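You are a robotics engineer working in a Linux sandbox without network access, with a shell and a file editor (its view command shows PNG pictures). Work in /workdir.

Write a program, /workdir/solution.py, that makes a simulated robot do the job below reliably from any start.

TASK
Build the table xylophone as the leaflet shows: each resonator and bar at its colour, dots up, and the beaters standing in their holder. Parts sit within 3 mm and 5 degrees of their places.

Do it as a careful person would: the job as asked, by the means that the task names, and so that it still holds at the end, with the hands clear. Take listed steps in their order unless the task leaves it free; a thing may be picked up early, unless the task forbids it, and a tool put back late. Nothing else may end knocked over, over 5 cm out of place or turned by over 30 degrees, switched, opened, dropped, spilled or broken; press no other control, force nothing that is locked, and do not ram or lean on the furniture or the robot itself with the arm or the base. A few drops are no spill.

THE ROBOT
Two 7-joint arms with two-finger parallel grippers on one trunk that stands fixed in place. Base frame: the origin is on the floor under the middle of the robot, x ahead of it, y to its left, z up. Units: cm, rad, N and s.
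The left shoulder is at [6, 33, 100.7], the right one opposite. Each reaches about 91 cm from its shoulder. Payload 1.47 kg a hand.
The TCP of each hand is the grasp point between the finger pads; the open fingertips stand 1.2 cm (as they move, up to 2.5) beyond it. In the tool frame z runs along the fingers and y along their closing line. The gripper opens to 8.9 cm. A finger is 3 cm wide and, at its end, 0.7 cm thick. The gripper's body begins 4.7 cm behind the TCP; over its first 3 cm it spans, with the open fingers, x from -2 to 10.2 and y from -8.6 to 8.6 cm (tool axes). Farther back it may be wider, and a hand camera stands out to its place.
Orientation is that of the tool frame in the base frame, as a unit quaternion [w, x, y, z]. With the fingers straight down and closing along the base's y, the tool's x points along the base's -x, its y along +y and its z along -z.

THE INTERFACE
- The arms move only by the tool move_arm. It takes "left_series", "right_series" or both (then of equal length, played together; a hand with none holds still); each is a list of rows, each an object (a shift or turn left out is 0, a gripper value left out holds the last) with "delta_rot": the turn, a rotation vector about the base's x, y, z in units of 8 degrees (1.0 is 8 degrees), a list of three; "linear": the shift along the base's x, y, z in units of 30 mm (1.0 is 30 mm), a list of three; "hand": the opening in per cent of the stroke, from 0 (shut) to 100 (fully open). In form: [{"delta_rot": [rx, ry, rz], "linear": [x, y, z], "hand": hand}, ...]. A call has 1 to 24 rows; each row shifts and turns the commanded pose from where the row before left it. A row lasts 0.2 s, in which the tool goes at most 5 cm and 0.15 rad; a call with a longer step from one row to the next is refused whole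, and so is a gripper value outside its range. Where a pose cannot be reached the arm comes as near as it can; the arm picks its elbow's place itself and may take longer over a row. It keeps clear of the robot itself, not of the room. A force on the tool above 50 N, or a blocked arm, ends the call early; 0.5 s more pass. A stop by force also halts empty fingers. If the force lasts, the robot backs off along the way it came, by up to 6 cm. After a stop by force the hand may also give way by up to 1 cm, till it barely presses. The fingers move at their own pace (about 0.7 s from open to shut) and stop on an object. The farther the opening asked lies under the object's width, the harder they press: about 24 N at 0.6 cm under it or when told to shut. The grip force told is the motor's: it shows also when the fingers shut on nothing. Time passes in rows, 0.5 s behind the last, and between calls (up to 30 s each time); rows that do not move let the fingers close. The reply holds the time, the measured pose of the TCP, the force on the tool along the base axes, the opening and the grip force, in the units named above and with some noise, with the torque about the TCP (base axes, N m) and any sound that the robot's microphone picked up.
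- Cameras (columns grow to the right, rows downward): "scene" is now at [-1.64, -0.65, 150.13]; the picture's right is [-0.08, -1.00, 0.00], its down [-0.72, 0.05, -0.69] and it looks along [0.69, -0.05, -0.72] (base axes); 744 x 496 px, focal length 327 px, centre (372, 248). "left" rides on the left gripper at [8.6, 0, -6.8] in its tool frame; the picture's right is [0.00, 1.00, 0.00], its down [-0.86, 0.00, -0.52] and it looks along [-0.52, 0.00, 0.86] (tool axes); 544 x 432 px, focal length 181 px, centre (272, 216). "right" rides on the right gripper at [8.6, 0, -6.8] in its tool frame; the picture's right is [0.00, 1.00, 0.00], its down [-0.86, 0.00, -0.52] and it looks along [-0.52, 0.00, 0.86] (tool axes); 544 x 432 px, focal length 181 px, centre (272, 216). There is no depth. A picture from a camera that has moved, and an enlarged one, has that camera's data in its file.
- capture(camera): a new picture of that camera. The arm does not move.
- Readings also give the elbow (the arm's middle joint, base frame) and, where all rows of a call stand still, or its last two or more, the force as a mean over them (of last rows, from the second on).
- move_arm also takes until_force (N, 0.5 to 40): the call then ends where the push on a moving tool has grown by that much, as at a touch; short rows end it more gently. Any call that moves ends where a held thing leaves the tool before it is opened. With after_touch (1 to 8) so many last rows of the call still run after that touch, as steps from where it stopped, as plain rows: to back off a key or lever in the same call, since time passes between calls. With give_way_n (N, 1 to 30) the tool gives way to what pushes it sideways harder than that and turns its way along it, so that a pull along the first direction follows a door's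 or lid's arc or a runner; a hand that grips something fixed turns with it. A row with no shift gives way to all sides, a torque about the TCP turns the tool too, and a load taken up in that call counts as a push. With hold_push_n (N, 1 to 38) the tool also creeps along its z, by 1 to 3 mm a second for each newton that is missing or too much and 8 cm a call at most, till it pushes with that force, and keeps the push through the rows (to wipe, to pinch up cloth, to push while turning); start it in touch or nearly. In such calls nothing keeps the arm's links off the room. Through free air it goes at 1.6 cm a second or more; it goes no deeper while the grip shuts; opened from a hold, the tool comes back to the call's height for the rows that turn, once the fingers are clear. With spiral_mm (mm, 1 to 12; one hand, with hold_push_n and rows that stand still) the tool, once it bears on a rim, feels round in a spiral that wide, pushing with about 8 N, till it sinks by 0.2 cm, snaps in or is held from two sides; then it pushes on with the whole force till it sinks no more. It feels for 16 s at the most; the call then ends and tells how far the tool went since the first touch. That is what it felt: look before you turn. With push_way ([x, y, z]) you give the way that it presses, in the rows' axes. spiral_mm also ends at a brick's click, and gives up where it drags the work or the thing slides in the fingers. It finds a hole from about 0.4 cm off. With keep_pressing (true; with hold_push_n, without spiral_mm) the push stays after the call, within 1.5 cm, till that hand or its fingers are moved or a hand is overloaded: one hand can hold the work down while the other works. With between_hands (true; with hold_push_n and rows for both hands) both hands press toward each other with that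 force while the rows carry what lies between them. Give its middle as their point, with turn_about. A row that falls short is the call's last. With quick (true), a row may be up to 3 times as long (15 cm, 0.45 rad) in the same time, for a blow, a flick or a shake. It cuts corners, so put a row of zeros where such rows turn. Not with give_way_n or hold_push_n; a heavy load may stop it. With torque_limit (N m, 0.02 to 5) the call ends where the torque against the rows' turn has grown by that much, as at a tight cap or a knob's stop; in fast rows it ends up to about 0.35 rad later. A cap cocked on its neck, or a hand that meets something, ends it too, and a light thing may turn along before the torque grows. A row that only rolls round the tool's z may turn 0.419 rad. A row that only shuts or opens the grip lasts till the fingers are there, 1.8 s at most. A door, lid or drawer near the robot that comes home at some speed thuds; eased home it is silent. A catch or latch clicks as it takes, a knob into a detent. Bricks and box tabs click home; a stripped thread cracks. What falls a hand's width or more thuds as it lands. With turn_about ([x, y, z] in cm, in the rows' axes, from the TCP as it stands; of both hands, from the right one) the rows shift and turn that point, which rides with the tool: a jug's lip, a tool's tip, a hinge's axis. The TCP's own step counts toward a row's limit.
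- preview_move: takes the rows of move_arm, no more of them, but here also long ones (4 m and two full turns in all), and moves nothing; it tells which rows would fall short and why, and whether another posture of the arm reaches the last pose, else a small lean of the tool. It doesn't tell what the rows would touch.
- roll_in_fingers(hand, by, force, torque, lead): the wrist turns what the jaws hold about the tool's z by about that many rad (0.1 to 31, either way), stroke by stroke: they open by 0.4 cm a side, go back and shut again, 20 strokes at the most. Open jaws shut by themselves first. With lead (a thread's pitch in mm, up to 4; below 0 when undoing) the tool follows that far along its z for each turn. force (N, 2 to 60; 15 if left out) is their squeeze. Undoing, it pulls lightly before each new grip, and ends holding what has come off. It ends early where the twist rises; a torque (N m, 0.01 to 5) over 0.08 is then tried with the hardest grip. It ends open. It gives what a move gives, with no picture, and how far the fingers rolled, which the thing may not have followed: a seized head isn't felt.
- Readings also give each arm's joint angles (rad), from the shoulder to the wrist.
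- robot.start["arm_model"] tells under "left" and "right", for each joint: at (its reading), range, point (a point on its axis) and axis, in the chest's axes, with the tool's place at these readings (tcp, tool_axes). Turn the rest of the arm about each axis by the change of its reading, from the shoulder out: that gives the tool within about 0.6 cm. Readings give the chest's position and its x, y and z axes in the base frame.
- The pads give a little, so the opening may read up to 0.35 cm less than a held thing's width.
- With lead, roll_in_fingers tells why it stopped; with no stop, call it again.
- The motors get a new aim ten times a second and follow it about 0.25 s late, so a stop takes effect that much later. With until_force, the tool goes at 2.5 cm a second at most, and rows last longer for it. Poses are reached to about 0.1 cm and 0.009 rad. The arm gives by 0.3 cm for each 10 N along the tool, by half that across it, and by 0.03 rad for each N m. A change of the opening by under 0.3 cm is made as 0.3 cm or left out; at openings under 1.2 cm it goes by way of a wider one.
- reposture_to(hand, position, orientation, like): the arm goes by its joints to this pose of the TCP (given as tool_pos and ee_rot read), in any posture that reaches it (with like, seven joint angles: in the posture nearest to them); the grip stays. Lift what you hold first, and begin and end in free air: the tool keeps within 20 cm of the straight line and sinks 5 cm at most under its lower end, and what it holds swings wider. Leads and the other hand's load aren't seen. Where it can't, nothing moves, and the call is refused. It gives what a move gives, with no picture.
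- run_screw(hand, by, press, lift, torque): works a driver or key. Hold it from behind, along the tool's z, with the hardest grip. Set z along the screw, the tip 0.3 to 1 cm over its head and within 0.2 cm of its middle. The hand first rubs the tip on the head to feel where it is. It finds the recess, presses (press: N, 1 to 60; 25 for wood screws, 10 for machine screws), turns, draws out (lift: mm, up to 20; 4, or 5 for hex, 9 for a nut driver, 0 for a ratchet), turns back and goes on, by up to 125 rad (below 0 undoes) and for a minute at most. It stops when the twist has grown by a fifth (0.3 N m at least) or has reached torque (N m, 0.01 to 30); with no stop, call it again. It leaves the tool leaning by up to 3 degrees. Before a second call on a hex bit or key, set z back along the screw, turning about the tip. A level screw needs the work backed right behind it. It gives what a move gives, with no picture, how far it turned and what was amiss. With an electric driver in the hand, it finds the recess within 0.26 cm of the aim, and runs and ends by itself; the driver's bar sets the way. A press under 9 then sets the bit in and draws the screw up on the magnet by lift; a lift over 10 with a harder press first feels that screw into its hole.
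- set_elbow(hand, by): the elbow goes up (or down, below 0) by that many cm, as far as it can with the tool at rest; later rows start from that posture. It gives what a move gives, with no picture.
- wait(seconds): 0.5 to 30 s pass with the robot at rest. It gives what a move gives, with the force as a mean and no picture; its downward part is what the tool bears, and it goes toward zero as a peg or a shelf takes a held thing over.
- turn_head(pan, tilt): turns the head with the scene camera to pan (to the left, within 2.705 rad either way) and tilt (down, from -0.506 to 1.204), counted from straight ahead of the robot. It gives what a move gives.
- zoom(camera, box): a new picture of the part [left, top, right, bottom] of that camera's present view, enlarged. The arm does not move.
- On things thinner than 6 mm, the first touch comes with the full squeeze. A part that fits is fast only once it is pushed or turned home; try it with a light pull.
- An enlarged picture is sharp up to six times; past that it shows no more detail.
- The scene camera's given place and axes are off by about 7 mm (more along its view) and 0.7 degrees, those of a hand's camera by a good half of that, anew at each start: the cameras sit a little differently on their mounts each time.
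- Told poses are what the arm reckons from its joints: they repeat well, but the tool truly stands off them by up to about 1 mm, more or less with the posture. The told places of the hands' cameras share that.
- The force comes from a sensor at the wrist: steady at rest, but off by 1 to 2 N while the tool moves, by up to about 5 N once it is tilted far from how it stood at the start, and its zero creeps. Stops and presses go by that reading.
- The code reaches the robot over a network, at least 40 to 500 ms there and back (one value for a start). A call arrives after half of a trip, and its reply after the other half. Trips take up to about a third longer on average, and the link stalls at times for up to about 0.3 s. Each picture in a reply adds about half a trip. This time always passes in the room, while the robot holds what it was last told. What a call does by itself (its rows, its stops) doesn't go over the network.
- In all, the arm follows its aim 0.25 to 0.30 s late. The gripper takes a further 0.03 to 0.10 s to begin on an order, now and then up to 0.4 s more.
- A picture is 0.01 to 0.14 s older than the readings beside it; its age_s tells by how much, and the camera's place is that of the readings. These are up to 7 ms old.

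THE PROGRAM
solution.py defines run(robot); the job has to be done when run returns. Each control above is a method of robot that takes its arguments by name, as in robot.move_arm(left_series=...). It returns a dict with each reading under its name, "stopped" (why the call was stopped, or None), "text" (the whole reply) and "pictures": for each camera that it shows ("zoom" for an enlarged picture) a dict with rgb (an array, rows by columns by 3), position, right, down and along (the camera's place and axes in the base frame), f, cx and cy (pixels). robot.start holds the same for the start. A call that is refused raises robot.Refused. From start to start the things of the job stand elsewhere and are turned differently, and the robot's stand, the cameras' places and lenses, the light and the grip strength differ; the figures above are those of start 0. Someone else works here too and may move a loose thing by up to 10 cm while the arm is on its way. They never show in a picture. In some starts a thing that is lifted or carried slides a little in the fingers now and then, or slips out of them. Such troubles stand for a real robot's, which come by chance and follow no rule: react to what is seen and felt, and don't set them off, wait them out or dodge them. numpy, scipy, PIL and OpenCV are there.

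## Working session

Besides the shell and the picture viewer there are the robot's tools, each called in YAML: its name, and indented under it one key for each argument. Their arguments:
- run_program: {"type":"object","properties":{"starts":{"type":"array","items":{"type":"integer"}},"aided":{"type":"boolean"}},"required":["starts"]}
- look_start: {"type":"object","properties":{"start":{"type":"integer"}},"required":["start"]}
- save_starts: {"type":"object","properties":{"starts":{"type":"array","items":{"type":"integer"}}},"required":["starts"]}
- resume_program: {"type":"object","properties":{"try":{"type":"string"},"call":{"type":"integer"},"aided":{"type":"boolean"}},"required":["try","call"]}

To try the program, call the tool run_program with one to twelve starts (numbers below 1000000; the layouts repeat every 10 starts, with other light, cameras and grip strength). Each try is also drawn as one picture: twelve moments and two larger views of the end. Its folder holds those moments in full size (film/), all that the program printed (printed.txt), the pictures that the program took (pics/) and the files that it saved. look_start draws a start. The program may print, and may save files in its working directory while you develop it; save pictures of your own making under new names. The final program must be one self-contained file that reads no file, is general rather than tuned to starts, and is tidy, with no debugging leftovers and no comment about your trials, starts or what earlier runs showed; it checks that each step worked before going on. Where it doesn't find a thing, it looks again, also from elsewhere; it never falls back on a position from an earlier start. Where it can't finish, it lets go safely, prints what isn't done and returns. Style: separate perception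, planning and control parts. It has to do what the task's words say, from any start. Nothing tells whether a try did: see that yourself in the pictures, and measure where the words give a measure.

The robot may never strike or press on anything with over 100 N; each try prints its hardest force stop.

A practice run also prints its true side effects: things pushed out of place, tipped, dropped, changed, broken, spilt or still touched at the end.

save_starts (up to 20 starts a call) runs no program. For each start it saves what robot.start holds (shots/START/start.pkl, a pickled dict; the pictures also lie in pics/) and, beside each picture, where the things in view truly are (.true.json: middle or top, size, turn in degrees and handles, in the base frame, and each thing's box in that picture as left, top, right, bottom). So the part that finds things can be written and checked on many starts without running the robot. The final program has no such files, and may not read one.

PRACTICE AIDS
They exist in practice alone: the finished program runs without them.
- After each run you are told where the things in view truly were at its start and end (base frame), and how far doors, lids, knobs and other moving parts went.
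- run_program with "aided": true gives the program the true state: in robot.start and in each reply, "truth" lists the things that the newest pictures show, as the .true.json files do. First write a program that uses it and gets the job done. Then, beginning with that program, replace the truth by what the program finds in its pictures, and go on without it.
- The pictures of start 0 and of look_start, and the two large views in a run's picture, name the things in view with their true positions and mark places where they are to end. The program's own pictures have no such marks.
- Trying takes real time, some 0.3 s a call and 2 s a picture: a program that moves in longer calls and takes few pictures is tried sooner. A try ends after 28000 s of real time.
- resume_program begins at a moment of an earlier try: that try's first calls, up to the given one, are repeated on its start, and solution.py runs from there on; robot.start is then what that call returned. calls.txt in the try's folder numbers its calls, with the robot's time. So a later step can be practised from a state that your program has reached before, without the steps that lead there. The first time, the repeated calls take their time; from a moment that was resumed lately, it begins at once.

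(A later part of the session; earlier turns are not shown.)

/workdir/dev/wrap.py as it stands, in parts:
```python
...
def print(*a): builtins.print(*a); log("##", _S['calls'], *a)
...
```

```bash
cd /workdir; sed -n 1101,1640p solution.py
```

```text
def seated_pose(world, part, view):
    """The part's pose if the view shows it in its seat, else None. A beater must show its ball, not just wood."""
    seats = [world.seat(part) @ play for play in part.plays]
    fits = [track(world, part, [view], seat, part.seated_doubt, 0.4) for seat in seats]
    fit, seat = max(zip(fits, seats), key=lambda option: option[0].weight)
    distance, angle = gap_between(part.like(fit.pose, seat), seat)
    seen = fit.support > part.least_support and fit.count > 15 and distance < part.seated_gap and angle < 3.5
    if isinstance(part, Beater):
        seen = seen and shows_key(view, part, fit.pose)
    return fit.pose if seen and caught_pose(world, part, view) is None else None

# ======================================================================================
# Planning
# ======================================================================================

HANDS, STROKE = ("left", "right"), 8.9
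READY_X, READY_HEIGHT, USUAL_TABLE_HEIGHT = 60.0, 32.0, 75.0


def pointing(azimuth, pitch):
    """The tool pitched forward from straight down, its camera on top and its fingers level."""
    return turn(Z, azimuth) @ turn(Y, -pitch) @ turn(X, 180)


def above(tool, height):
    """The tool drawn up by a height, along the faces of its finger pads."""
    way = Z - tool[2, 1] * tool[:3, 1]
    return shift(*way * height / way[2]) @ tool


class Chain:
    """The kinematics of one arm. Like the robot, it follows a path with the least joint motion."""

    LONGEST_STRETCH, TOOL_LENGTH, WRIST_OFFSET = 63.6, 24.7, 7.6

    def __init__(self, model, chest):
        self.axes, self.points = unit(np.array(model["axis"], float)), np.array(model["point"]) + chest
        self.zero, self.limits = np.array(model["at"]), np.array(model["range"])
        self.tool = shift(*np.add(model["tcp"], chest))
        self.tool[:3, :3] = Rotation.from_matrix(np.transpose(model["tool_axes"])).as_matrix()
        self.shoulder = self.points[0]

    def forward(self, joints):
        """The tool's pose, and each joint's axis and a point on it."""
        rotation, offset, axes, points = np.eye(3), np.zeros(3), [], []
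        for axis, point, angle in zip(self.axes, self.points, joints - self.zero):
            axes.append(rotation @ axis)
            points.append(rotation @ point + offset)
            rotation = rotation @ cv2.Rodrigues(axis * angle)[0]
            offset = points[-1] - rotation @ point
        pose = shift(*offset)
        pose[:3, :3] = rotation
        return pose @ self.tool, np.array(axes), np.array(points)

    def solve(self, joints, target, rounds):
        """Joints near the given ones that reach the target, with the points of the arm; or None."""
        for _ in range(rounds):
            pose, axes, points = self.forward(joints)
            error = np.r_[target[:3, 3] - pose[:3, 3], 25 * cv2.Rodrigues(target[:3, :3] @ pose[:3, :3].T)[0].ravel()]
            if norm(error) < 0.05:
                return joints, points
            jacobian = np.c_[np.cross(axes, pose[:3, 3] - points), 25 * axes].T
            step = jacobian.T @ np.linalg.solve(jacobian @ jacobian.T + 0.3 * np.eye(6), error)
            joints = joints + step * min(1, 0.5 / np.abs(step).max())
        return None

    def strain(self, poses):
        """How uncomfortable each pose of the tool is; infinite where it is of no use."""
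        reach, fingers = poses[..., :3, 3] - self.shoulder, poses[..., :3, 2]
        along = (reach * fingers).sum(axis=-1)
        across = norm(reach - along[..., None] * fingers, axis=-1)
        stretch = np.hypot(along - self.TOOL_LENGTH, across - self.WRIST_OFFSET)
        slant = norm(fingers[..., :2], axis=-1) - (fingers[..., :2] * unit(reach[..., :2])).sum(axis=-1)
        roll = np.abs(poses[..., 2, 1])
        usable = (stretch < self.LONGEST_STRETCH) & (slant < 1.0) & (fingers[..., 2] < -0.3) & (roll < 0.45)
        return np.where(usable, np.maximum(stretch - 59, 0) ** 2 / 25 + 1.5 * slant + roll, np.inf)

    def postures(self, pose):
        """Some postures with the elbow up that reach the pose."""
        found = []
        wrists = ((0, 0.5), (0, -0.5), (1.2, 0.6), (-1.2, 0.6))
        for (swing, elbow), (roll, bend) in product(((0.3, 0), (0.7, -0.7), (-0.1, 0.7), (-1.0, 1.2)), wrists):
            seed = np.array([swing, 0.6, elbow, 1.6, roll, bend, -roll])
            relative = inv(self.forward(seed)[0]) @ pose
            seed[6] += np.arctan2(relative[1, 0] - relative[0, 1], relative[0, 0] + relative[1, 1]) * self._roll_sign()
            solved = self.solve(seed, pose, 30)
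            if solved:
                joints = np.where(self.limits[:, 1] > np.pi, solved[0], (solved[0] + np.pi) % (2 * np.pi) - np.pi)
                if all(np.abs(joints - other).max() > 0.25 for other in found):
                    found.append(joints)
        return found

    def _roll_sign(self):
        return np.sign(self.axes[6] @ self.tool[:3, 2])

    def follow(self, joints, poses, obstacles):
        """How awkward it is to follow the poses from these joints, and the joints at each; or None."""
        track, arms = [], []
        for pose in poses:
            solved = self.solve(joints, pose, 8)
            if not solved or np.abs(solved[0] - joints).max() > 0.6:
                return None
            joints, points = solved
            if np.minimum(joints - self.limits[:, 0], self.limits[:, 1] - joints).min() < 0.12:
                return None
            track.append(joints)
            arms.append(points)
        track, arms = np.array(track), np.array(arms)
        elbows, wrists = arms[:, 3], arms[:, 4]
        forearms = np.concatenate([wrists + share * (elbows - wrists) for share in (0, 0.2, 0.5, 1)])
        room = obstacles.distance(forearms, 12).min() - 6.5
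        inward = (np.sign(self.shoulder[1]) * (self.shoulder[1] - elbows[:, 1])).max()
        if room < 0 or inward > 22 or track[:, 5].min() < -1.3:
            return None
        margin = np.minimum(track - self.limits[:, 0], self.limits[:, 1] - track).min()
        steps = np.abs(np.diff(track, axis=0, prepend=track[:1]))
        bend = np.hypot(track[:, 1], track[:, 5]).min()
        cost = (np.exp(-margin / 0.25) + np.exp(-bend / 0.2) + 0.5 * np.exp(-room / 1.5)
                + 2 * steps.max() + 0.03 * steps.sum()
                + 0.03 * max(inward - 5, 0) + 0.03 * max(self.shoulder[2] - elbows[:, 2].min(), 0))
        return cost, track

    def posture_for(self, waypoints, obstacles):
        """The best joints at the first waypoint for following them all; or None.

        Small differences grow where the upper arm passes upright, so the postures beside it must do too.
        """
        poses = poses_along(waypoints, 3.0, 6.0)
        backwards = [self.follow(joints, poses[::-1], obstacles) for joints in self.postures(poses[-1])]
        starts = [track[-1] for _, track in filter(None, backwards)] + self.postures(poses[0])
        forwards = [self.follow(joints, poses, obstacles) for joints in starts]
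        swivel = np.array([0.15, 0, -0.15, 0, 0, 0, 0])
        for _, track in sorted(filter(None, forwards), key=lambda option: option[0]):
            if all(self.follow(track[0] + side * swivel, poses, obstacles) for side in (-1, 1)):
                return track[0]
        return None


# The tool's pose in the part's frame, the part's width there, and the openings worth trying.
Grasp = namedtuple("Grasp", "pose width openings cost")


def grasp_at(corner, pitch, width, plays, cost, rest=np.eye(4)):
    """The grasp that puts the lowest corner of the fingers at a point, while the part is in the given pose."""
    pose = shift(*corner) @ pointing(0, pitch) @ shift(np.copysign(1.5, pitch), 0, -finger_tip(width))
    return Grasp(inv(rest) @ pose, width, [round(min(width + play, STROKE), 1) for play in plays], cost)


def resonator_grasps(part):
    """By the collar when it stands or lies, by the tube when it is overturned, or by both its ends."""
    width, plays = 2 * part.RADIUS, (1.5, 0.9, 0.45)
    standing = [grasp_at(((pitch - 45) / 100, 0, -1.2), pitch, width, plays, abs(pitch - 50) / 50)
                for pitch in (50, 58, 42, 34, 26, 66)]
    lying = [grasp_at((pitch / 30 - 1.5 + 0.65 * way, 0, 0.8), pitch, width, plays, 0.5 + abs(pitch - 50) / 100,
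                      turn(Z, 90 - 90 * way) @ part.rests[1])
             for way, pitches in ((1, (55, 45, 20, 0)), (-1, (40, 20, 0))) for pitch in pitches]
    overturned = [grasp_at((x, 0, part.length - 2.2), pitch, 2 * part.TUBE, (2.2, 1.5), 0.5, part.rests[2])
                  for x, pitch in ((-0.5, 58), (-0.3, 65), (1.1, -20), (1.0, -30))]
    endwise = [grasp_at((-1.5, part.length / 2, -depth), 0, part.length, (1.5, 0.7), 1.5 - depth, turn(X, 90))
               for depth in (0.6, 0.0)]
    return standing + lying + overturned + endwise


def rail_grasps(part):
    """By two neighbouring pins, whether these point up, towards the hand or away from it."""
    ways = [(0.4, part.FELT + 0.3, pitch, abs(pitch - 58) / 20, np.eye(4)) for pitch in (58, 52, 63)]
    ways += [(x, 0.22, pitch, 2.0, turn(Z, yaw) @ part.rests[1])
             for x, pitch, yaw in ((-2.6, 65, 0), (-2.8, 59, 0), (2.2, 0, 180), (2.2, 4, 180))]
    width = part.PIN_SPACING + 2 * part.PIN
    return [grasp_at((x, pins * part.PIN_SPACING, z), pitch, width, (1.6, 0.8), cost + 2 * abs(pins), rest)
            for x, z, pitch, cost, rest in ways for pins in (0, -1, 1)]


def bar_grasps(part):
    """Across it, with the hand over any of its four long faces."""
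    flat, on_edge = (2 * part.HALF_WIDTH, (1.3, 0.8, 0.36)), (part.THICKNESS, (2.0, 1.3, 0.8))
    return [grasp_at((-back, 0, -0.2), pitch, *(on_edge if roll % 180 else flat), abs(pitch - 56) / 25 + back ** 2 / 25,
                     turn(X, roll) @ shift(z=part.THICKNESS / 2))
            for roll in (0, 90, 180, 270) for pitch in (56, 62, 66, 48, 38, 25)
            for back in np.arange(0, min(part.half_length - 1.5, 8), 1.5)]


def beater_grasps(part):
    """By the stick, with the fingertips as low as the things about it allow."""
    rest = part.rests[0]
    return [grasp_at((down, 0, floor), pitch, 2 * part.STICK, (2.4, 1.6, 0.9),
                     abs(pitch - 42) / 40 + abs(down - 8) / 15 + 2 * (floor - 0.2), rest)
            for pitch in (42, 52, 30) for down in (8.0, 5.5, 3.2) for floor in (0.2, 0.4, 0.58, 0.76)]


GRASPS = {Resonator: resonator_grasps, Rail: rail_grasps, Bar: bar_grasps, Beater: beater_grasps}


@lru_cache(maxsize=None)
def hand_skin(width):
    fingers, rest = gripper(width)
    return (np.concatenate([skin(solid, 0.6) for solid in fingers]),
            np.concatenate([skin(solid, 1.7) for solid in rest]))


def hand_room(obstacles, pose, width):
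    """The hand's distance from the obstacles beyond the least that is allowed."""
    fingers, rest = hand_skin(round(width, 1))
    room = obstacles.distance(moved(pose, fingers), 2.5).min() + 0.03
    return room if room < 0 else min(room, obstacles.distance(moved(pose, rest), 3.0).min() - 0.35)


def is_free(obstacles, waypoints, spacing, width, room, load=None, load_room=0.0):
    """Whether the hand, and the points of its load, keep their room all along the way."""
    return all(hand_room(obstacles, pose, width) > room
               and (load is None or obstacles.distance(moved(pose, load), 2).min() > load_room)
               for pose in poses_along(waypoints, spacing, 6.0)[1:])


def route(obstacles, start, end, width, lifts, load=None):
    """The lowest free way up, across and down, as waypoints; or None.

    lifts are the least at both ends. Where something overhangs the start, the way leads back first.
    """
    off, over = above(start, lifts[0]), above(end, lifts[1])
    if not (is_free(obstacles, [start, off], 1.2, width, 0) and is_free(obstacles, [end, over], 1.2, width, 0)):
        return None
    for way in ([off], [off, shift(-5) @ off]):
        for height in np.arange(min(off[2, 3], over[2, 3]), 122, 1.5):
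            first, last = (above(pose, max(0, height - pose[2, 3])) for pose in (way[-1], over))
            if is_free(obstacles, [first, last], 2.0, width, 1.0, load, 1.4):
                if all(is_free(obstacles, leg, 1.2, width, 0, load, -0.15) for leg in (way + [first], [over, last])):
                    return [start] + way * (len(way) > 1) + [first, last, end]
                break
    return None


def release_for(obstacles, pose, grasp, drop):
    """The least height above a pose, with the opening, at which the hand can let go; or None."""
    for height in np.arange(0.1, drop + 0.01, 0.3):
        for opening in grasp.openings:
            room = hand_room(obstacles, above(pose, height), opening)
            if room > (0 if opening == grasp.openings[-1] else 0.25):
                return height, opening, room
    return None


def ready_above(pose, table_height):
    """A pose high above and short of everything, in which the arm may change its posture."""
    return shift(min(READY_X - pose[0, 3], 0), 0, table_height + READY_HEIGHT - pose[2, 3]) @ pose


def way_out(world, pose, width):
    """Waypoints that take an empty hand from a pose to a ready pose."""
    obstacles, ready = world.obstacles(), ready_above(pose, world.table_height)
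    routes = (route(obstacles, pose @ shift(z=-back), ready, width, (3.0, 0)) for back in (0, 4, 8))
    return next(filter(None, routes), [above(pose, 12), ready])


def viewpoints(frame_pose, side):
    """Two quite different poses from which a hand (side 1: the left) sees the whole frame."""
    x, y, z = frame_pose[:3, 3]
    return [shift(x - 9, y + 14 * side, z + 15) @ pointing(-35 * side, 40),
            shift(x - 8, y + 3 * side, z + 13) @ pointing(-20 * side, 45) @ turn(Z, -45 * side)]


def search_poses(table_height, side):
    """Poses from which a hand (side 1: the left) sees its half of the table, also behind things."""
    return [shift(x, y * side, table_height + 24) @ pointing(azimuth * side, pitch)
            for x, y, azimuth, pitch in ((58, 8, -10, 35), (62, 40, 0, 40), (76, 34, -10, 55))]


def seat_viewpoint(world, part):
    """The nearer hand, and a pose from which it sees a part's seat."""
    x, y, _ = world.seat(part)[:3, 3]
    back = 14 if isinstance(part, Beater) else 8
    return HANDS[int(y < 0)], shift(x - back, y, world.table_height + 25) @ pointing(0, 50)


def stray_viewpoints(world, point):
    """The nearer hand, and two poses from which it sees a point from different sides."""
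    spot = shift(np.clip(point[0], 56, 85), point[1], world.table_height + 26)
    return HANDS[int(point[1] < 0)], [spot @ turn(Z, azimuth) @ shift(-18) @ pointing(0, 50) for azimuth in (-40, 40)]


def lookout(world, part, hover, eye):
    """The tool's pose from which to aim: for a beater, one that shows its tip clear of other wood."""
    if isinstance(part, Beater):
        others, tip = Solids(world.solids([part], 0.6)), moved(part.local, part.mating_points())
        for offset in sorted(lattice(0, np.arange(-7, 1), (0, 2, 4)), key=norm):
            pose = shift(*offset) @ hover
            if not others.hide(moved(pose, eye), moved(pose, 3 * tip - 2 * eye))[0]:
                return pose
    return hover


def next_offset(misses):
    """The sideways offset from the aim that is likeliest to find the seat, after those that missed it."""
    offsets = lattice(np.linspace(-0.5, 0.5, 21), np.linspace(-0.5, 0.5, 21), 0)
    odds = np.exp(-norm(offsets, axis=1) / 0.15)
    for miss in misses:
        odds *= 1 - 0.85 * np.exp(-(norm((offsets - miss)[:, :2], axis=1) / 0.11) ** 2)
    return offsets[odds.argmax()]


# approach: from the ready pose to where the hand looks at the part; carry: from the grasp to the release.
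Plan = namedtuple("Plan", "cost hand part grasp opening joints approach carry spot dragged", defaults=[False])
Option = namedtuple("Option", "cost pose opening")


class Planner:
    """Plans the moves of one part while all the others stay where they are."""

    def __init__(self, world, chains, part, failed=(), ahead=False):
        self.world, self.chains, self.part = world, chains, part
        self.failed = [(plan.hand, plan.carry[0], plan.carry[-1]) for plan in failed if plan.part is part]
        self.obstacles, self.grasps = world.obstacles([part], ahead), GRASPS[type(part)](part)
        self.points = np.concatenate([skin(solid, 1.0) for solid in part.solids])
        twists = np.array([turn(Z, twist) for twist in part.twists])
        self.tools = twists @ np.array([grasp.pose for grasp in self.grasps])[:, None]
        self.known = {}

    def _pick(self, tool, grasp):
        for opening in grasp.openings:
            room = hand_room(self.obstacles, tool, opening)
            if room > 0.12:
                return Option(0.7 * np.exp(-room / 0.3) + 0.3 * np.exp(grasp.width - opening), tool, opening)
        return None

    def _place(self, tool, grasp, drop):
        release = release_for(self.obstacles, tool, grasp, drop)
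        if not release:
            return None
        height, opening, room = release
        return Option(0.25 * height + 0.3 * np.exp(-room / 0.3), above(tool, height), opening)

    def _options(self, hand, index, pose, drop=None):
        """The few most comfortable ways to take the part at a pose or, given a drop, to leave it."""
        key = hand, index, pose.tobytes(), drop
            tools, grasp = pose @ self.tools[index], self.grasps[index]
            strains, self.known[key] = self.chains[hand].strain(tools), []
            for strain, tool in sorted(zip(strains, tools), key=lambda pair: pair[0]):
                if strain == np.inf or len(self.known[key]) == 5:
                    break
                option = self._pick(tool, grasp) if drop is None else self._place(tool, grasp, drop)
                if option:
                    self.known[key].append(option._replace(cost=option.cost + strain))

    def _strains(self, pose):
        """For each hand and grasp, the least strain of holding the part in a pose."""
        return np.array([self.chains[hand].strain(pose @ self.tools).min(axis=1) for hand in HANDS])

    def _bounds(self, start, goal):
        """For each hand and grasp, a lower bound on the cost of a transfer from reach alone."""
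        return [grasp.cost for grasp in self.grasps] + self._strains(start) + self._strains(goal)

    def _pick_costs(self):
        """For each hand and grasp, the least cost of taking the part where it lies."""
        def least(hand, index):
            return min((option.cost for option in self._options(hand, index, self.part.pose)), default=np.inf)

        return np.array([[grasp.cost + least(hand, index) for index, grasp in enumerate(self.grasps)]
                         for hand in HANDS])

    def _pairings(self, start, goal, drop, limit):
        """The ways to take the part at the start and let it go at the goal, cheapest first."""
        bounds, found = self._bounds(start, goal), []
        for bound, (side, index) in sorted(zip(bounds.ravel(), np.ndindex(bounds.shape))) + [(limit, (0, 0))]:
            found.sort(key=lambda pairing: pairing[0])
            while found and found[0][0] < min(bound + 0.6, limit):
                yield found.pop(0)
            if bound >= limit:
                return
            hand, grasp = HANDS[side], self.grasps[index]
            for pick in self._options(hand, index, start):
                for place in self._options(hand, index, goal, drop):
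                    swing = gap_between(pick.pose, place.pose)[1]
                    found.append((grasp.cost + pick.cost + place.cost + swing / 300, hand, grasp, pick, place))

    def _way_in(self, hand, start, carry, opening):
        """The posture and the approach for a carry that begins with the part at the start; or None."""
        lift = max(9.0, moved(start, self.points)[:, 2].max() + 6.0 - carry[0][2, 3])
        approach = route(self.obstacles, ready_above(carry[0], self.world.table_height), carry[0], opening, (0, lift))
        joints = approach and self.chains[hand].posture_for(approach + carry[1:], self.obstacles)
        return None if joints is None else (joints, approach[:-1] + [above(carry[0], lift)])

    def transfer(self, start, spot=None, limit=10.0):
        """A plan that takes the part from the start to its seat, or to a spot on the table; or None."""
        part, tried = self.part, []
        goal, entry, drop = (self.world.seat(part), part.entry, part.drop) if spot is None else (spot, 0.0, 0.15)
        for cost, hand, grasp, pick, place in self._pairings(start, goal, drop, limit):
            if any(hand == other and gap_between(pick.pose, a)[1] + gap_between(place.pose, b)[1] < 15
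                   and gap_between(pick.pose, a)[0] < 1 for other, a, b in tried + self.failed):
                continue
            tried.append((hand, pick.pose, place.pose))
            load = moved(inv(grasp.pose), self.points)
            carry = route(self.obstacles, pick.pose, place.pose, grasp.width, (2.0, entry + 1.5), load)
            if carry and (way_in := self._way_in(hand, start, carry, pick.opening)):
                return Plan(cost, hand, part, grasp, pick.opening, *way_in, carry, spot)
            if len(tried) > 14:
                break
        return None

    def spots(self, area):
        """Resting poses within the area (a polygon), each with the room that it has about it."""
        shape = np.concatenate([skin(solid, 2.5) for solid in self.part.solids])
        places = lattice(np.arange(50, 80, 2.5), np.arange(-42, 43, 6), self.world.table_height)
        others, found = Solids(self.world.solids([self.part])), []
        for place, lay in product(places, self.part.halfway if self.part.overturned() else self.part.lays):
            spot = shift(*place - moved(lay, shape).mean(axis=0) * (1, 1, 0)) @ lay
            points = moved(spot, shape)
            ends = points[np.r_[points[:, :2].argmin(axis=0), points[:, :2].argmax(axis=0)], :2]
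            inside = min(cv2.pointPolygonTest(area, tuple(end), True) for end in ends)
            if inside > -0.5:
                found.append((spot, others.distance(points, min(inside + 2.5, 5.0)).min()))
        return [(spot, room) for spot, room in found if room > 2.0]

    def by_way_of_table(self, area, limit, onward=None):
        """A plan that lays the part on a spot from which this or an onward planner gets it to its seat; or None."""
        start, seat, onward, picks = self.part.pose, self.world.seat(self.part), onward or self, self._pick_costs()
        ranked = [((picks + self._strains(spot)).min() + min(self._bounds(spot, seat).min(), 20) + 3 / room, spot)
                  for spot, room in self.spots(area) if gap_between(spot, start) > (1.0, 0)]
        for bound, spot in sorted(ranked, key=lambda option: option[0])[:20]:
            if bound < np.inf and (self.part.overturned() or onward.transfer(spot, limit=limit)):
                if plan := self.transfer(start, spot, limit):
                    return plan
        return None

    def aside(self, area, crowd):
        """A plan that lays the part on a roomy spot, well away from a crowd of solids; or None."""
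        start, picks = self.part.pose, self._pick_costs()
        ranked = [((picks + self._strains(spot)).min() + 6 / room, spot) for spot, room in self.spots(area)
                  if crowd.distance(moved(spot, self.points), 8.0).min() > 7.0]
        ranked.sort(key=lambda option: option[0])
        plans = (self.transfer(start, spot) for bound, spot in ranked[:10] if bound < np.inf)
        return next(filter(None, plans), None)

    def _slides(self, area):
        """The shifts along the table that give the part clearly more room, the best first."""
        start, others, found = self.part.pose, Solids(self.world.solids([self.part])), []

        def room_and_depth(offset):
            middle = moved(start, self.part.middle) + offset
            return (others.distance(moved(start, self.points) + offset, 2.5).min(),
                    min(cv2.pointPolygonTest(area, tuple(middle[:2]), True), 4.0))

        first_room, first_depth = room_and_depth(0)
        for angle in heading(start[:3, 0]) + np.arange(0, 360, 15):
            for offset in np.outer(np.arange(1, 21), turn(Z, angle)[:3, 0]):
                room, depth = room_and_depth(offset)
                if room < min(first_room, 0.3) - 0.1 or depth < first_depth - 3:
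                    break
                found.append((0.06 * norm(offset) - room - 0.1 * depth, room, offset))
        return [offset for _, room, offset in sorted(found, key=lambda slide: slide[0]) if room > first_room + 0.5]

    def drag(self, area):
        """A plan that draws a low part clear of its neighbours, with the shut fingers on its top; or None."""
        part, middle = self.part, moved(self.part.pose, self.part.middle)
        points, everything = moved(part.pose, self.points), self.world.obstacles()
        top = points[norm((points - middle)[:, :2], axis=1) < 1.2, 2].max()
        slides = self._slides(area)[:6] if top < self.world.table_height + 3.8 else []
        tools = [shift(*middle[:2], top) @ turn(Z, azimuth) @ grasp_at((0, 0, 0), pitch, 0, (), 0).pose
                 for azimuth in range(-90, 91, 15) for pitch in (50, 35, 62)]
        tools = [tool for tool in tools if hand_room(everything, above(tool, 0.4), 0) > 0.1]
        for offset in slides:
            strokes = [np.array([tool, shift(*offset) @ tool]) for tool in tools]
            options = [(self.chains[hand].strain(stroke).sum(), hand, list(stroke))
                       for hand in HANDS for stroke in strokes]
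            for cost, hand, stroke in sorted(options, key=lambda option: option[0])[:8]:
                clear = cost < np.inf and is_free(self.obstacles, stroke, 1.2, 0, 0)
                if clear and (way_in := self._way_in(hand, part.pose, stroke, 0)):
                    grasp = Grasp(inv(part.pose) @ stroke[0], 0, [0], 0)
                    return Plan(cost, hand, part, grasp, 0, *way_in, stroke, shift(*offset) @ part.pose, dragged=True)
        return None


def plan_next(world, chains, parts, area, failed):
    """A plan that moves one of the parts, if need be in a way that has failed before, or else makes room."""
    plan = plan_move(world, chains, parts, area, failed)
    if failed and not plan:
        plan = plan_move(world, chains, parts, area, [])
    return plan or plan_room(world, chains, parts, area, failed)


def plan_move(world, chains, parts, area, failed):
    """A plan for one of the parts, or None: an easy way before an awkward one, straight before roundabout."""
    planners = [Planner(world, chains, part, failed) for part in parts]
    for planner in planners:
        troublesome = planner.part.leaning(world.table_height) or len(planner.failed) > 2
        if troublesome and (plan := planner.by_way_of_table(area, 10.0)):
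            return plan
    for limit in (2.6, 10.0):
        for planner in planners:
            if plan := planner.transfer(planner.part.pose, limit=limit):
                return plan
        for planner in planners:
            if plan := planner.by_way_of_table(area, limit + 0.6):
                return plan
    return None


def plan_ahead(world, chains, part, area):
    """A plan that moves a part which will be hard to get at once the bars overhang the table; or None."""
    now, later = Planner(world, chains, part), Planner(world, chains, part, ahead=True)
    if later.transfer(part.pose, limit=1.5):
        return None
    return now.by_way_of_table(area, 3.2, later) or now.by_way_of_table(area, 10.0, later)


def plan_room(world, chains, parts, area, failed):
    """A plan that drags one of the parts clear, or takes their nearest neighbour out of the way; or None."""
    for part in parts:
        failed_drags = sum(plan.dragged for plan in failed if plan.part is part)
        if failed_drags < 3 and (plan := Planner(world, chains, part).drag(area)):
            return plan
    crowd = Solids([solid for part in parts for solid in posed(part.pose, part.solids)])
    planners = [Planner(world, chains, other) for other in world.loose() if other not in parts]
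    gaps = [crowd.distance(moved(planner.part.pose, planner.points), 6.0).min() for planner in planners]
    for gap, planner in sorted(zip(gaps, planners), key=lambda pair: pair[0]):
        plan = gap < 6.0 and planner.aside(area, crowd)
        if plan:
            return plan
    return None


# ======================================================================================
# Control
# ======================================================================================

ROW_CM, ROW_DEGREES, MOST_ROWS = 3.0, 8.0, 24
BRISK, CAREFUL, CREEPING = (3.5, 7.0), (1.5, 4.0), (0.2, 1.0)
PARK_JOINTS = (-0.13, -0.87, -0.6, 2.62, 0.05, 0.65, -0.73)


class Setback(Exception):
    """A step didn't work out, and has to be planned and tried anew."""


class Link:
    """Calls the robot and keeps its newest readings."""

    def __init__(self, robot):
        self.robot, self.readings = robot, dict(robot.start)
```

```bash
cd /workdir; sed -n 1641,2230p solution.py
```

```text
    def call(self, control, **arguments):
        try:
            reply = getattr(self.robot, control)(**arguments)
        except self.robot.Refused as refusal:
            raise Setback(f"{control} was refused: {refusal}") from None
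        self.readings.update(reply)
        return reply


class Arm:
    """Moves one hand. Rows count from the commanded pose, which is kept as aim."""

    def __init__(self, link, hand):
        self.link, self.hand, self.side = link, hand, 1 if hand == "left" else -1
        self.aim, self.parked = self.pose, False

    def _reading(self, name):
        return self.link.readings[f"{self.hand}_{name}"]

    @property
    def pose(self):
        pose = shift(*self._reading("tool_pos"))
        pose[:3, :3] = Rotation.from_quat(np.roll(self._reading("ee_rot"), -1)).as_matrix()
        return pose

    @property
    def width(self):
        return self._reading("width")

    def _play(self, rows, **options):
        self.parked = False
        return self.link.call("move_arm", **{f"{self.hand}_series": rows}, **options)["stopped"]

    def follow(self, waypoints, pace=BRISK, opening=None, **options):
        """Goes through the waypoints, resting at each; tells whether it got to the last."""
        poses = [self.aim]
        for waypoint in waypoints:
            if gap_between(poses[-1], waypoint) > (1e-3, 1e-3):
                poses += poses_along([poses[-1], waypoint], *pace)[1:] + [waypoint]
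        steps = [step_between(start, end) for start, end in zip(poses, poses[1:])] or [np.zeros(6)]
        rows = [{"linear": list(step[:3] / ROW_CM), "delta_rot": list(step[3:] / ROW_DEGREES)} for step in steps]
        if opening is not None:
            rows[0]["hand"] = min(100 * opening / STROKE, 100)
        for first in range(0, len(rows), MOST_ROWS):
            stopped = self._play(rows[first:first + MOST_ROWS], **options)
            self.aim = poses[min(first + MOST_ROWS, len(poses) - 1)]
            distance, angle = gap_between(self.pose, self.aim)
            if stopped or distance > 0.6 or angle > 2.5:
                self.aim = self.pose
                return False
        return True

    def go(self, waypoints, pace=BRISK, opening=None):
        if not self.follow(waypoints, pace, opening):
            raise Setback(f"the {self.hand} arm didn't get through: {self.link.readings['stopped'] or 'out of reach'}")

    def align(self, target, points, tolerance):
        """Goes to the target so that the given points (tool frame) end within a tolerance sideways."""
        self.go([target], CAREFUL)
        for _ in range(5):
            errors = (moved(target, points) - moved(self.pose, points))[:, :2]
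            if norm(errors, axis=1).max() < tolerance:
                return
            step = np.r_[errors.mean(axis=0), 0, 0, 0, 0]
            if norm(errors - step[:2], axis=1).max() > tolerance / 2:
                step[5] = step_between(self.pose, target)[5]
            self.go([nudged(self.aim, step)], CAREFUL)

    def lower(self, depth, force=5.0, pace=CREEPING):
        """Goes down by a depth or till it touches; gives the part of the depth that is left."""
        goal = above(self.pose, -depth)[2, 3]
        self.follow([above(self.aim, -depth)], pace, until_force=force)
        return self.pose[2, 3] - goal

    def wipe(self, offset, force):
        """Moves along the table while it presses down, and lifts off."""
        self.follow([shift(*offset) @ self.aim], (0.4, 1.0), hold_push_n=force, push_way=[0, 0, -1])
        self.follow([above(self.aim, 2.0)], CAREFUL)
        self.aim = self.pose

    def grip(self, opening):
        self._play([{"hand": float(np.clip(100 * opening / STROKE, 0, 100))}])

    def _swing(self, pose, **options):
        orientation = np.roll(Rotation.from_matrix(pose[:3, :3]).as_quat(), 1)
        self.link.call("reposture_to", hand=self.hand, position=pose[:3, 3].tolist(),
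                       orientation=orientation.tolist(), **options)
        self.aim, self.parked = self.pose, False

    def reposture(self, pose, joints):
        """Goes to a pose in the posture of these joints, by a detour where the direct way is refused."""
        halfway = nudged(self.pose, step_between(self.pose, pose) / 2)
        for detour in ([], [halfway], [pose], [raised(halfway, 8)]):
            with suppress(Setback):
                for stop in detour:
                    self._swing(stop)
                self._swing(pose, like=list(map(float, joints)))
                if gap_between(self.pose, pose)[0] < 2:
                    return
        raise Setback(f"the {self.hand} arm can't change its posture")

    def park(self):
        """From a ready pose to one beside the table, out of the scene camera's sight."""
        self.reposture(shift(38, 56 * self.side, 108) @ pointing(0, 45), PARK_JOINTS)
        self.parked = True


class Cameras:
    """Takes pictures and makes views of them, with what is known of each camera's faults."""

    def __init__(self, link, arms, world):
        self.link, self.arms, self.world = link, arms, world
        self.mounts, self.tints = dict.fromkeys(("scene", *HANDS), np.eye(4)), {}

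    def _view(self, camera, picture):
        blockers = []
        if camera in self.arms:
            fingers, rest = gripper(round(self.arms[camera].width, 1))
            blockers = posed(self.arms[camera].pose, fingers + rest[:-1], 0.05)
        view = View(picture, self.mounts[camera], blockers)
        tint = view.balance(self.world.table_height or USUAL_TABLE_HEIGHT, self.tints.get(camera))
        self.tints.setdefault(camera, tint)
        return view

    def look(self, camera):
        return self._view(camera, self.link.call("capture", camera=camera)["pictures"][camera])

    def close_up(self, camera, whole, point, magnify=3.0):
        """An enlarged view about a point of the camera's whole view."""
        size = whole.size / magnify
        corner = np.clip(whole.project(np.array(point, float))[0] - size / 2, 0, whole.size - size)
        reply = self.link.call("zoom", camera=camera, box=np.r_[corner, corner + size].tolist())
        return self._view(camera, reply["pictures"]["zoom"])

    def scene(self, points, pan=0.0, tilt=0.8):
        """Enlarged views of the scene camera, one about each point."""
        self.link.call("turn_head", pan=pan, tilt=tilt)
        whole = self.look("scene")
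        return [self.close_up("scene", whole, point) for point in points]


# ======================================================================================
# The job
# ======================================================================================

TABLE_POINTS = [(68, y, USUAL_TABLE_HEIGHT + 2) for y in (0, 38, -38)]
HEAD_POSES = ((0.0, 0.8), (0.35, 0.65), (-0.35, 0.9))
MOST_MISSES, MOST_SETBACKS = 12, 11


class Stuck(Exception):
    """The job can't be finished."""


class Builder:
    def __init__(self, robot):
        self.link, self.world = Link(robot), World()
        self.arms = {hand: Arm(self.link, hand) for hand in HANDS}
        self.cameras = Cameras(self.link, self.arms, self.world)
        chest = np.array(robot.start["chest position"])
        self.chains = {hand: Chain(robot.start["arm_model"][hand], chest) for hand in HANDS}
        self.area = self.gripped = None

    # ---- Getting about

    def withdraw(self, arm):
        pose, height = arm.pose, self.world.table_height
        if not arm.parked and height and gap_between(pose, ready_above(pose, height))[0] > 3:
            if not arm.follow(way_out(self.world, pose, arm.width)):
                arm.follow([ready_above(arm.pose, height)], CAREFUL)

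    def park(self, *hands):
        for arm in map(self.arms.get, hands):
            if not arm.parked:
                self.withdraw(arm)
                arm.park()

    def set_out(self, hand, pose, joints):
        """Clears the other hand away and takes this one to a ready pose, in the given posture."""
        self.park(*[other for other in HANDS if other != hand])
        self.withdraw(self.arms[hand])
        self.arms[hand].reposture(pose, joints)
        return self.arms[hand]

    def visit(self, hand, poses):
        """Views of the open hand's camera from each of the poses."""
        waypoints = [ready_above(poses[0], self.world.table_height)] + poses
        joints = self.chains[hand].posture_for(waypoints, self.world.obstacles())
        if joints is None:
            raise Setback(f"the {hand} arm can't get to its viewpoints")
        arm = self.set_out(hand, waypoints[0], joints)
        for pose in poses:
            arm.go([pose], opening=STROKE)
            yield self.cameras.look(hand)

    # ---- Finding things

    def sight_frame(self, view, doubt=STANDING):
        pose = follow_frame(self.world, view, doubt)
        if pose is None:
            raise Setback("the frame isn't where it was")
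        self.world.frame.put(pose)

    def find_frame(self):
        """Looks for the bare frame, which also gives the table's height."""
        world = self.world
        for pan, tilt in HEAD_POSES:
            views = self.cameras.scene(TABLE_POINTS[:1], pan, tilt)
            pose = search(world, world.frame, views, USUAL_TABLE_HEIGHT + np.arange(-9, 10, 1.5), UNCALIBRATED)
            if pose is not None:
                return world.stand_frame(pose)
        raise Setback("the frame isn't to be seen")

    def calibrate_hand(self, hand):
        """Finds how the hand's camera sits on its mount, and where the frame is as it sees it."""
        world, frame, arm, sightings = self.world, self.world.frame, self.arms[hand], []
        for view in self.visit(hand, viewpoints(frame.pose, arm.side)):
            self.sight_frame(view, UNCALIBRATED)
            sightings.append((frame_marks(world, view, frame.pose), None))
            sightings.append((finger_marks(view, arm.pose, arm.width), arm.pose))
        self.cameras.mounts[hand], pose = calibrate(sightings, levelled(frame.pose), (2, 2, 2, 0.03, 0.03, 2))
        world.stand_frame(pose)

    def calibrate_scene(self):
        world, known = self.world, self.world.frame.pose
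        view, = self.cameras.scene([known[:3, 3]])
        self.sight_frame(view, UNCALIBRATED)
        marks = frame_marks(world, view, world.frame.pose)
        self.cameras.mounts["scene"], _ = calibrate([(marks, None)], known, [1e-3] * 6)
        world.stand_frame(known)

    def get_bearings(self):
        """Finds the frame and calibrates all cameras on it."""
        self.park(*HANDS)
        self.find_frame()
        for hand in HANDS:
            self.calibrate_hand(hand)
        self.park(*HANDS)
        self.calibrate_scene()

    def look_for_lost(self, views):
        """Parts that lie the usual way claim their places first, since upset ones are harder to tell apart."""
        world, upset = self.world, []
        for part in world.lost():
            part.put(search(world, part, views, [world.table_height]))
            if part in world.loose() and part.upset():
                upset.append(part)
                part.forget()
        for part in upset:
            part.put(search(world, part, views, [world.table_height]))

    def check_seat(self, part, view):
        """Notes a part that the view shows in its seat or caught above it, else as lost; tells whether it is seated."""
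        world = self.world
        self.sight_frame(view)
        if (pose := seated_pose(world, part, view)) is not None:
            world.note_seated(part, pose)
        else:
            part.put(caught_pose(world, part, view))
        return part in world.seated

    def visit_seat(self, part):
        hand, pose = seat_viewpoint(self.world, part)
        view, = self.visit(hand, [pose])
        self.check_seat(part, view)
        return view

    def survey(self, due=()):
        """Checks where the loose parts are and looks for the lost ones; those that are due may be in their seats."""
        world = self.world
        self.park(*HANDS)
        views = self.cameras.scene(TABLE_POINTS)
        with suppress(Setback):
            self.sight_frame(views[0])
        for part in world.loose():
            part.put(confirm(world, part, views))
        strays = world.lost()
        self.look_for_lost(views)
        for pan, tilt in HEAD_POSES[1:]:
            if world.lost():
                self.look_for_lost(self.cameras.scene(TABLE_POINTS, pan, tilt))
        self.examine_finds(strays, thorough=bool(due), doubted=due)
        strays = world.lost()
        self.search_by_hand(due, views)
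        self.examine_finds(strays, thorough=True)

    def search_by_hand(self, due, scene_views):
        """Looks for due parts that are lost: in their seats, behind things, and leaning on things."""
        world = self.world
        views = [self.visit_seat(part) for part in due if part in world.lost()]
        for arm in self.arms.values():
            if any(part in due for part in world.lost()):
                for view in self.visit(arm.hand, search_poses(world.table_height, arm.side)):
                    self.look_for_lost([view])
                    views.append(view)
        for part in due:
            if part in world.lost():
                part.put(search_leaning(world, part, scene_views, views))

    def examine_finds(self, strays, thorough, doubted=()):
        """Examines the strays that have turned up; unless thorough, only those that don't lie the usual way.

        A doubted part that can't be examined counts as lost again.
        """
        for part in self.world.loose():
            if part in strays and (thorough or part.upset()):
                try:
                    self.examine(part)
                except Setback:
                    if part in doubted:
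                        part.forget()

    def examine(self, part):
        """Looks from two sides at a part that has strayed, since one view can't tell how it lies."""
        world, middle = self.world, moved(part.pose, part.middle)
        hand, poses = stray_viewpoints(world, middle)
        views = [self.cameras.close_up(hand, view, middle, 2.5) for view in self.visit(hand, poses)]
        pose = search_closely(world, part, views)
        part.put(search_leaning(world, part, views) if pose is None else pose)

    def inspect(self, parts):
        """Looks over seated parts, and from close by at any that isn't plainly so; tells whether all are."""
        world = self.world
        self.park(*HANDS)
        view, = self.cameras.scene([world.frame.pose[:3, 3]])
        self.sight_frame(view)
        for part in [part for part in parts if seated_pose(world, part, view) is None]:
            del world.seated[part]
            part.forget()
            self.visit_seat(part)
        return all(part in world.seated for part in parts)

    def watch(self, arm, part, neighbours):
        """Looks anew at a part that the hand is heading for; tells whether things are much as they were."""
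        world, view = self.world, self.cameras.look(arm.hand)
        others = [other for other in world.loose() if other is not part and in_plain_view(world, other, view)]
        for thing in [part] + others * neighbours:
            pose = follow_loose(world, thing, view)
            if pose is not None:
                distance, angle = gap_between(thing.like(pose, thing.pose), thing.pose)
                thing.put(pose if distance < 1.0 and angle < 10 else None)
            elif thing is part:
                part.forget()
            if thing in world.lost():
                return False
        return True

    # ---- Moving a part

    def home_in(self, arm, plan, tolerances):
        """Comes to just above the part, with a new look for each tolerance; gives the tool's pose at the part."""
        self.set_out(plan.hand, plan.approach[0], plan.joints)
        arm.go(plan.approach[1:], opening=plan.opening)
        for count, tolerance in enumerate(tolerances):
            if not self.watch(arm, plan.part, neighbours=not count):
                raise Setback("things aren't where they were")
            target = plan.part.like(plan.part.pose, plan.carry[0] @ inv(plan.grasp.pose)) @ plan.grasp.pose
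            arm.align(above(target, 2.5), np.zeros((1, 3)), tolerance)
        return target

    def drag(self, arm, plan):
        """Draws a part to its spot with the shut fingers pressed on its top."""
        part, offset = plan.part, (plan.carry[-1] - plan.carry[0])[:3, 3]
        self.home_in(arm, plan, [0.3])
        if arm.lower(3.3, 3.0) < 0.15:
            raise Setback(f"the fingers didn't meet the {part.name}")
        arm.wipe(offset, 6.0)
        part.put(shift(*offset) @ part.pose)
        arm.go([above(arm.aim, 7.5)], CAREFUL)
        if not self.watch(arm, part, neighbours=True):
            raise Setback(f"the {part.name} didn't slide as planned")

    def take(self, arm, plan):
        part, grasp = plan.part, plan.grasp
        target = self.home_in(arm, plan, [0.3, min((plan.opening - grasp.width) / 5, 0.15)])
        if isinstance(part, Beater):
            arm.lower(arm.pose[2, 3] - target[2, 3] - 0.4)
            arm.lower(0.9, 3.0, (0.1, 1.0))
            arm.go([above(arm.aim, 0.15)], CAREFUL)
        else:
            arm.lower(arm.pose[2, 3] - target[2, 3], pace=(0.4, 1.0))
        if arm.pose[2, 3] > target[2, 3] + 0.45:
            raise Setback(f"the fingers met something beside the {part.name}")
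        arm.grip(grasp.width - 1.0)
        if not -0.45 < arm.width - grasp.width < 0.3:
            arm.grip(plan.opening)
            raise Setback(f"the fingers didn't get the {part.name}")
        held = inv(arm.pose) @ target @ inv(grasp.pose)
        centred = np.r_[0, (inv(grasp.pose) - held)[1, 3], 0, 0, 0, 0]
        self.gripped = nudged(held, centred)
        part.put(arm.pose @ self.gripped, arm)

    def holds(self, arm, plan):
        return arm.width > plan.grasp.width - 0.5

    def sight_held(self, arm, plan, *views, reach=0.4):
        pose = follow_held(self.world, plan.part, views, arm.pose @ self.gripped, reach)
        if pose is None or not self.holds(arm, plan):
            raise Setback(f"the {plan.part.name} isn't in the fingers as it was")
        plan.part.put(pose, arm)
        distance, angle = gap_between(plan.part.local, self.gripped)
        if distance > 0.2 or angle > 2:
            self.gripped = plan.part.local

    def tool_for(self, part, goal):
        """The tool's pose that brings the held part to the goal."""
        return part.like(goal, part.pose) @ inv(part.local)

    def aim(self, arm, plan):
        """Looks at the held part and the frame from close by; gives the tool's pose that seats the part."""
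        world, part = self.world, plan.part
        for _ in range(4):
            view = self.cameras.look(arm.hand)
            self.sight_held(arm, plan, view)
            self.sight_frame(view)
            seated = self.tool_for(part, world.seat(part))
            hover = raised(seated, part.entry + 0.45)
            station = lookout(world, part, hover, moved(inv(arm.pose), view.eye))
            if gap_between(arm.pose, station)[0] < (0.8 if station is hover else 1.6):
                break
            arm.go([station], CAREFUL)
        return self.aim_closely(arm, plan, view) if isinstance(part, Beater) else seated

    def aim_closely(self, arm, plan, view):
        """The same for a beater, from a close-up, with a lead: a stick that grazes the rim swings towards the hand."""
        world, beater = self.world, plan.part
        tip, = moved(beater.pose, beater.mating_points())
        close_up = self.cameras.close_up(arm.hand, view, tip)
        self.sight_held(arm, plan, view, close_up, reach=1.6)
        world.frame.put(follow_hole(world, beater, close_up))
        lead = 0.08 * unit((tip - view.eye) * (1, 1, 0))
        return shift(*lead) @ self.tool_for(beater, world.seat(beater))

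    def insert(self, arm, plan):
        """Lowers the held part into its seat, as far as the hand has room to let go; gives the opening."""
        world, part, misses = self.world, plan.part, []
        while len(misses) < MOST_MISSES:
            seated = self.aim(arm, plan)
            hover, points = raised(seated, part.entry + 0.45), moved(part.local, part.mating_points())
            arm.align(shift(*next_offset(misses)) @ hover, points, 0.07)
            misses.append((moved(arm.pose, points) - moved(hover, points)).mean(axis=0))
            release = release_for(world.obstacles([part]), seated, plan.grasp, part.drop)
            height, opening, _ = release or (part.drop, plan.grasp.openings[-1], 0)
            left = arm.lower(arm.pose[2, 3] - seated[2, 3] - height)
            expected, view = part.pose, self.cameras.look(arm.hand)
            self.sight_held(arm, plan, view)
            seat = part.like(world.seat(part), part.pose)
            errors = moved(part.pose, part.mating_points()) - moved(seat, part.mating_points())
            if max(left + height, errors[:, 2].max()) < max(height + 0.3, part.entry - part.hold):
                return opening
            if isinstance(part, Beater):
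                rim = moved(seat, part.mating_points())[0, 2] + part.entry
                self.gripped = inv(arm.pose) @ by_touch(part, expected, view.eye, rim)
            rise = max(hover[2, 3] - arm.pose[2, 3] + 0.3, part.entry + 0.45 - errors[:, 2].min())
            arm.go([raised(arm.aim, rise)], CAREFUL)
        raise Setback(f"the {part.name} doesn't go in")

    def fit(self, arm, plan):
        world, part = self.world, plan.part
        arm.grip(self.insert(arm, plan))
        part.put(part.like(world.seat(part), part.pose))
        for rise in (5.0, 3.0):
            arm.go([raised(arm.aim, rise)], CAREFUL)
            if self.check_seat(part, self.cameras.look(arm.hand)):
                return
        raise Setback(f"the {part.name} isn't in its seat")

    def lay(self, arm, plan, spot):
        """Sets the held part down on a spot of the table that the hand is above, and lets go."""
        part = plan.part
        with suppress(Setback):
            self.sight_held(arm, plan, self.cameras.look(arm.hand))
        arm.follow([above(self.tool_for(part, spot), 0.8)], CAREFUL)
        arm.lower(1.4, 3.0, (0.12, 1.0))
        part.put(part.like(spot, part.pose))
        arm.grip(plan.opening)
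        arm.go([above(arm.aim, 4.0)], CAREFUL)
        self.watch(arm, part, neighbours=False)

    def put_back(self, arm, plan):
        """Takes a part that is still held back the way it came; failing that, sets it down on the spot."""
        *way, last = plan.carry[1:-1]
        rise = above(arm.aim, max(last[2, 3] - arm.pose[2, 3], 0))
        if self.holds(arm, plan) and arm.follow([rise, *way[::-1], above(plan.carry[0], 2.0)], CAREFUL):
            return self.lay(arm, plan, plan.carry[0] @ inv(plan.grasp.pose))
        if self.holds(arm, plan):
            arm.lower(arm.pose[2, 3] - self.world.table_height, 3.0)
            arm.grip(plan.opening)
        plan.part.forget()

    def carry_out(self, plan):
        arm, part = self.arms[plan.hand], plan.part
        if plan.dragged:
            return self.drag(arm, plan)
        try:
            self.take(arm, plan)
            arm.go([above(arm.aim, 2.0)], CAREFUL)
            arm.go(plan.carry[1:-1] + [above(plan.carry[-1], 1.2 + (part.entry if plan.spot is None else 0))])
            if plan.spot is None:
                self.fit(arm, plan)
            else:
                self.lay(arm, plan, plan.spot)
        finally:
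            if part.holder is arm:
                self.put_back(arm, plan)

    # ---- The steps of the leaflet

    def complete(self, step):
        """Seats all parts of a step, and looks over the table anew after each setback."""
        world, failed, unsure = self.world, [], False
        for _ in range(2 * len(step) + 2 * MOST_SETBACKS):
            plan = None
            try:
                if unsure or any(part in step for part in world.lost()):
                    self.survey(step)
                if all(part in world.seated for part in step):
                    return
                known = [part for part in world.loose() if part in step]
                plan = known and plan_next(world, self.chains, known, self.area, failed)
                if not plan and unsure:
                    break
                unsure = not plan
                if plan:
                    self.carry_out(plan)
                    failed = [other for other in failed if other.part is not plan.part]
            except Setback as setback:
                print(f"Trying again: {setback}.")
                failed, unsure = failed + [plan] * bool(plan), True
        left_over = [part.name for part in step if part not in world.seated]
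        raise Stuck("no way was found for the " + " and the ".join(left_over))

    def finish(self, *steps):
        """Completes the steps and looks them over, till all their parts are seen to be seated."""
        for _ in range(3):
            for step in steps:
                self.complete(step)
            try:
                if self.inspect([part for step in steps for part in step]):
                    return
            except Setback as setback:
                print(f"Trying again: {setback}.")

    def clear_overhang(self):
        """Moves the beaters that would be hard to get at once the bars are on."""
        world = self.world
        for beater in world.beaters:
            for _ in range(3):
                try:
                    if beater in world.loose() and (plan := plan_ahead(world, self.chains, beater, self.area)):
                        self.carry_out(plan)
                    break
                except Setback as setback:
                    print(f"Trying again: {setback}.")
                    self.survey()

    def get_ready(self):
        for _ in range(3):
            try:
                self.get_bearings()
                self.survey()
                things = [self.world.frame] + self.world.loose()
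                corners = [moved(thing.pose, skin(thing.solids[0], 9))[:, :2] for thing in things]
                self.area = cv2.convexHull(np.concatenate(corners).astype(np.float32))
                return
            except Setback as setback:
                print(f"Trying again: {setback}.")
        raise Stuck("the robot can't get its bearings")

    def build(self):
        world = self.world
        self.get_ready()
        for step in (world.resonators[:4], world.resonators[4:], world.rails):
            self.complete(step)
        self.clear_overhang()
        self.finish(world.bars[:4], world.bars[4:])
        self.finish(world.bars, world.beaters)


def run(robot):
    builder = Builder(robot)
    try:
        builder.build()
    except (Stuck, Setback) as reason:
        print(f"Stopped: {reason}.")
    with suppress(Setback):
        builder.park(*HANDS)
    missing = [part.name for part in builder.world.parts if part not in builder.world.seated]
    print("Not in place: " + ", ".join(missing) if missing else "The xylophone is built.")
```

```bash
cd /workdir/dev; cat mk.py; for f in src/p*; do echo "$f: $(tail -c 30 $f | xxd | tail -1)"; done; grep -n -B3 '^# =====' ../solution.py | grep -v '^--' | cut -c1-60 | head -80; python3 -m pyflakes ../solution.py 2>&1 | head
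```

```text
"""mk.py [final | RUN CALL]"""
import glob,sys,pickle,base64
src=''.join(open(f).read() for f in sorted(glob.glob('/workdir/dev/src/p*.py')))
test=None
if sys.argv[1:2]==['test']: test=sys.argv[2]; del sys.argv[1:3]
if sys.argv[1:]!=['final']:
    res='RESUME=None\n'
    if sys.argv[1:]:
        L=pickle.load(open(glob.glob(f'/workdir/runs/{sys.argv[1]}*')[0]+'/log.pkl','rb')); s=L['states'][int(sys.argv[2])]; s['model']=L['model']
        res=f"import base64,pickle\nRESUME=pickle.loads(base64.b64decode({base64.b64encode(pickle.dumps(s))!r}))\n"
    src+='\n'+res+open('/workdir/dev/wrap.py').read()
if test: src+=f"\nTEST={test.split(':')[0]!r}\nRATE,MOST,KINDS={test.split(':')[1] if ':' in test else '0.25,4,[str()]'}\n"+open('/workdir/dev/harness.py').read()
open('/workdir/solution.py','w').write(src); compile(src,'s','exec')
src/p1_geometry.py: 
src/p2_things.py: 
src/p3_perception.py: 
src/p4_planning.py: 
src/p5_control.py: 
src/p6_job.py: 
13-from scipy.optimize import least_squares
14-from scipy.spatial.transform import Rotation
15-
16:# =======================================================
17-# Geometry
18:# =======================================================
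154-        return ((enter < leave) & (enter < 1) & (leave >
155-
156-
157:# ======================================================
158-# Models of the things
159:# ======================================================
616-        return frame.pose @ local
617-
618-
619:# ======================================================
620-# Perception
621:# ======================================================
1109-        seen = seen and shows_key(view, part, fit.pose)
1110-    return fit.pose if seen and caught_pose(world, part
1111-
1112:# =====================================================
1113-# Planning
1114:# =====================================================
1620-    return None
1621-
1622-
1623:# =====================================================
1624-# Control
1625:# =====================================================
1780-        return [self.close_up("scene", whole, point) fo
1781-
1782-
1783:# =====================================================
1784-# The job
1785:# =====================================================
python3.13: No module named pyflakesbash: xxd: command not found
bash: xxd: command not found
bash: xxd: command not found
bash: xxd: command not found
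bash: xxd: command not found
bash: xxd: command not found
```

```bash
cd /workdir/dev; echo "" >> src/p3_perception.py; python3 mk.py final; sed -n 1108,1116p ../solution.py | cut -c1-70; tail -3 ../solution.py; python3 - <<'E'
import ast,re,collections
src=open('/workdir/solution.py').read()
t=ast.parse(src)
names=set()
for n in ast.walk(t):
    if isinstance(n,(ast.FunctionDef,ast.ClassDef)): names.add(n.name)
    if isinstance(n,ast.Name) and isinstance(n.ctx,ast.Store): names.add(n.id)
    if isinstance(n,ast.Attribute) and isinstance(n.ctx,ast.Store): names.add(n.attr)
    if isinstance(n,ast.alias): names.add(n.asname or n.name)
cnt=collections.Counter(re.findall(r'\w+',src))
print([n for n in names if cnt[n]<2])
print(re.findall(r'open\(|pickle|truth|\.json',src))
E
cp -r src src_v16; cp ../solution.py final_v16.py
```

```text
    if isinstance(part, Beater):
        seen = seen and shows_key(view, part, fit.pose)
    return fit.pose if seen and caught_pose(world, part, view) is None


# ====================================================================
# Planning
# ====================================================================

        builder.park(*HANDS)
    missing = [part.name for part in builder.world.parts if part not in builder.world.seated]
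    print("Not in place: " + ", ".join(missing) if missing else "The xylophone is built.")
['run']
[]
```

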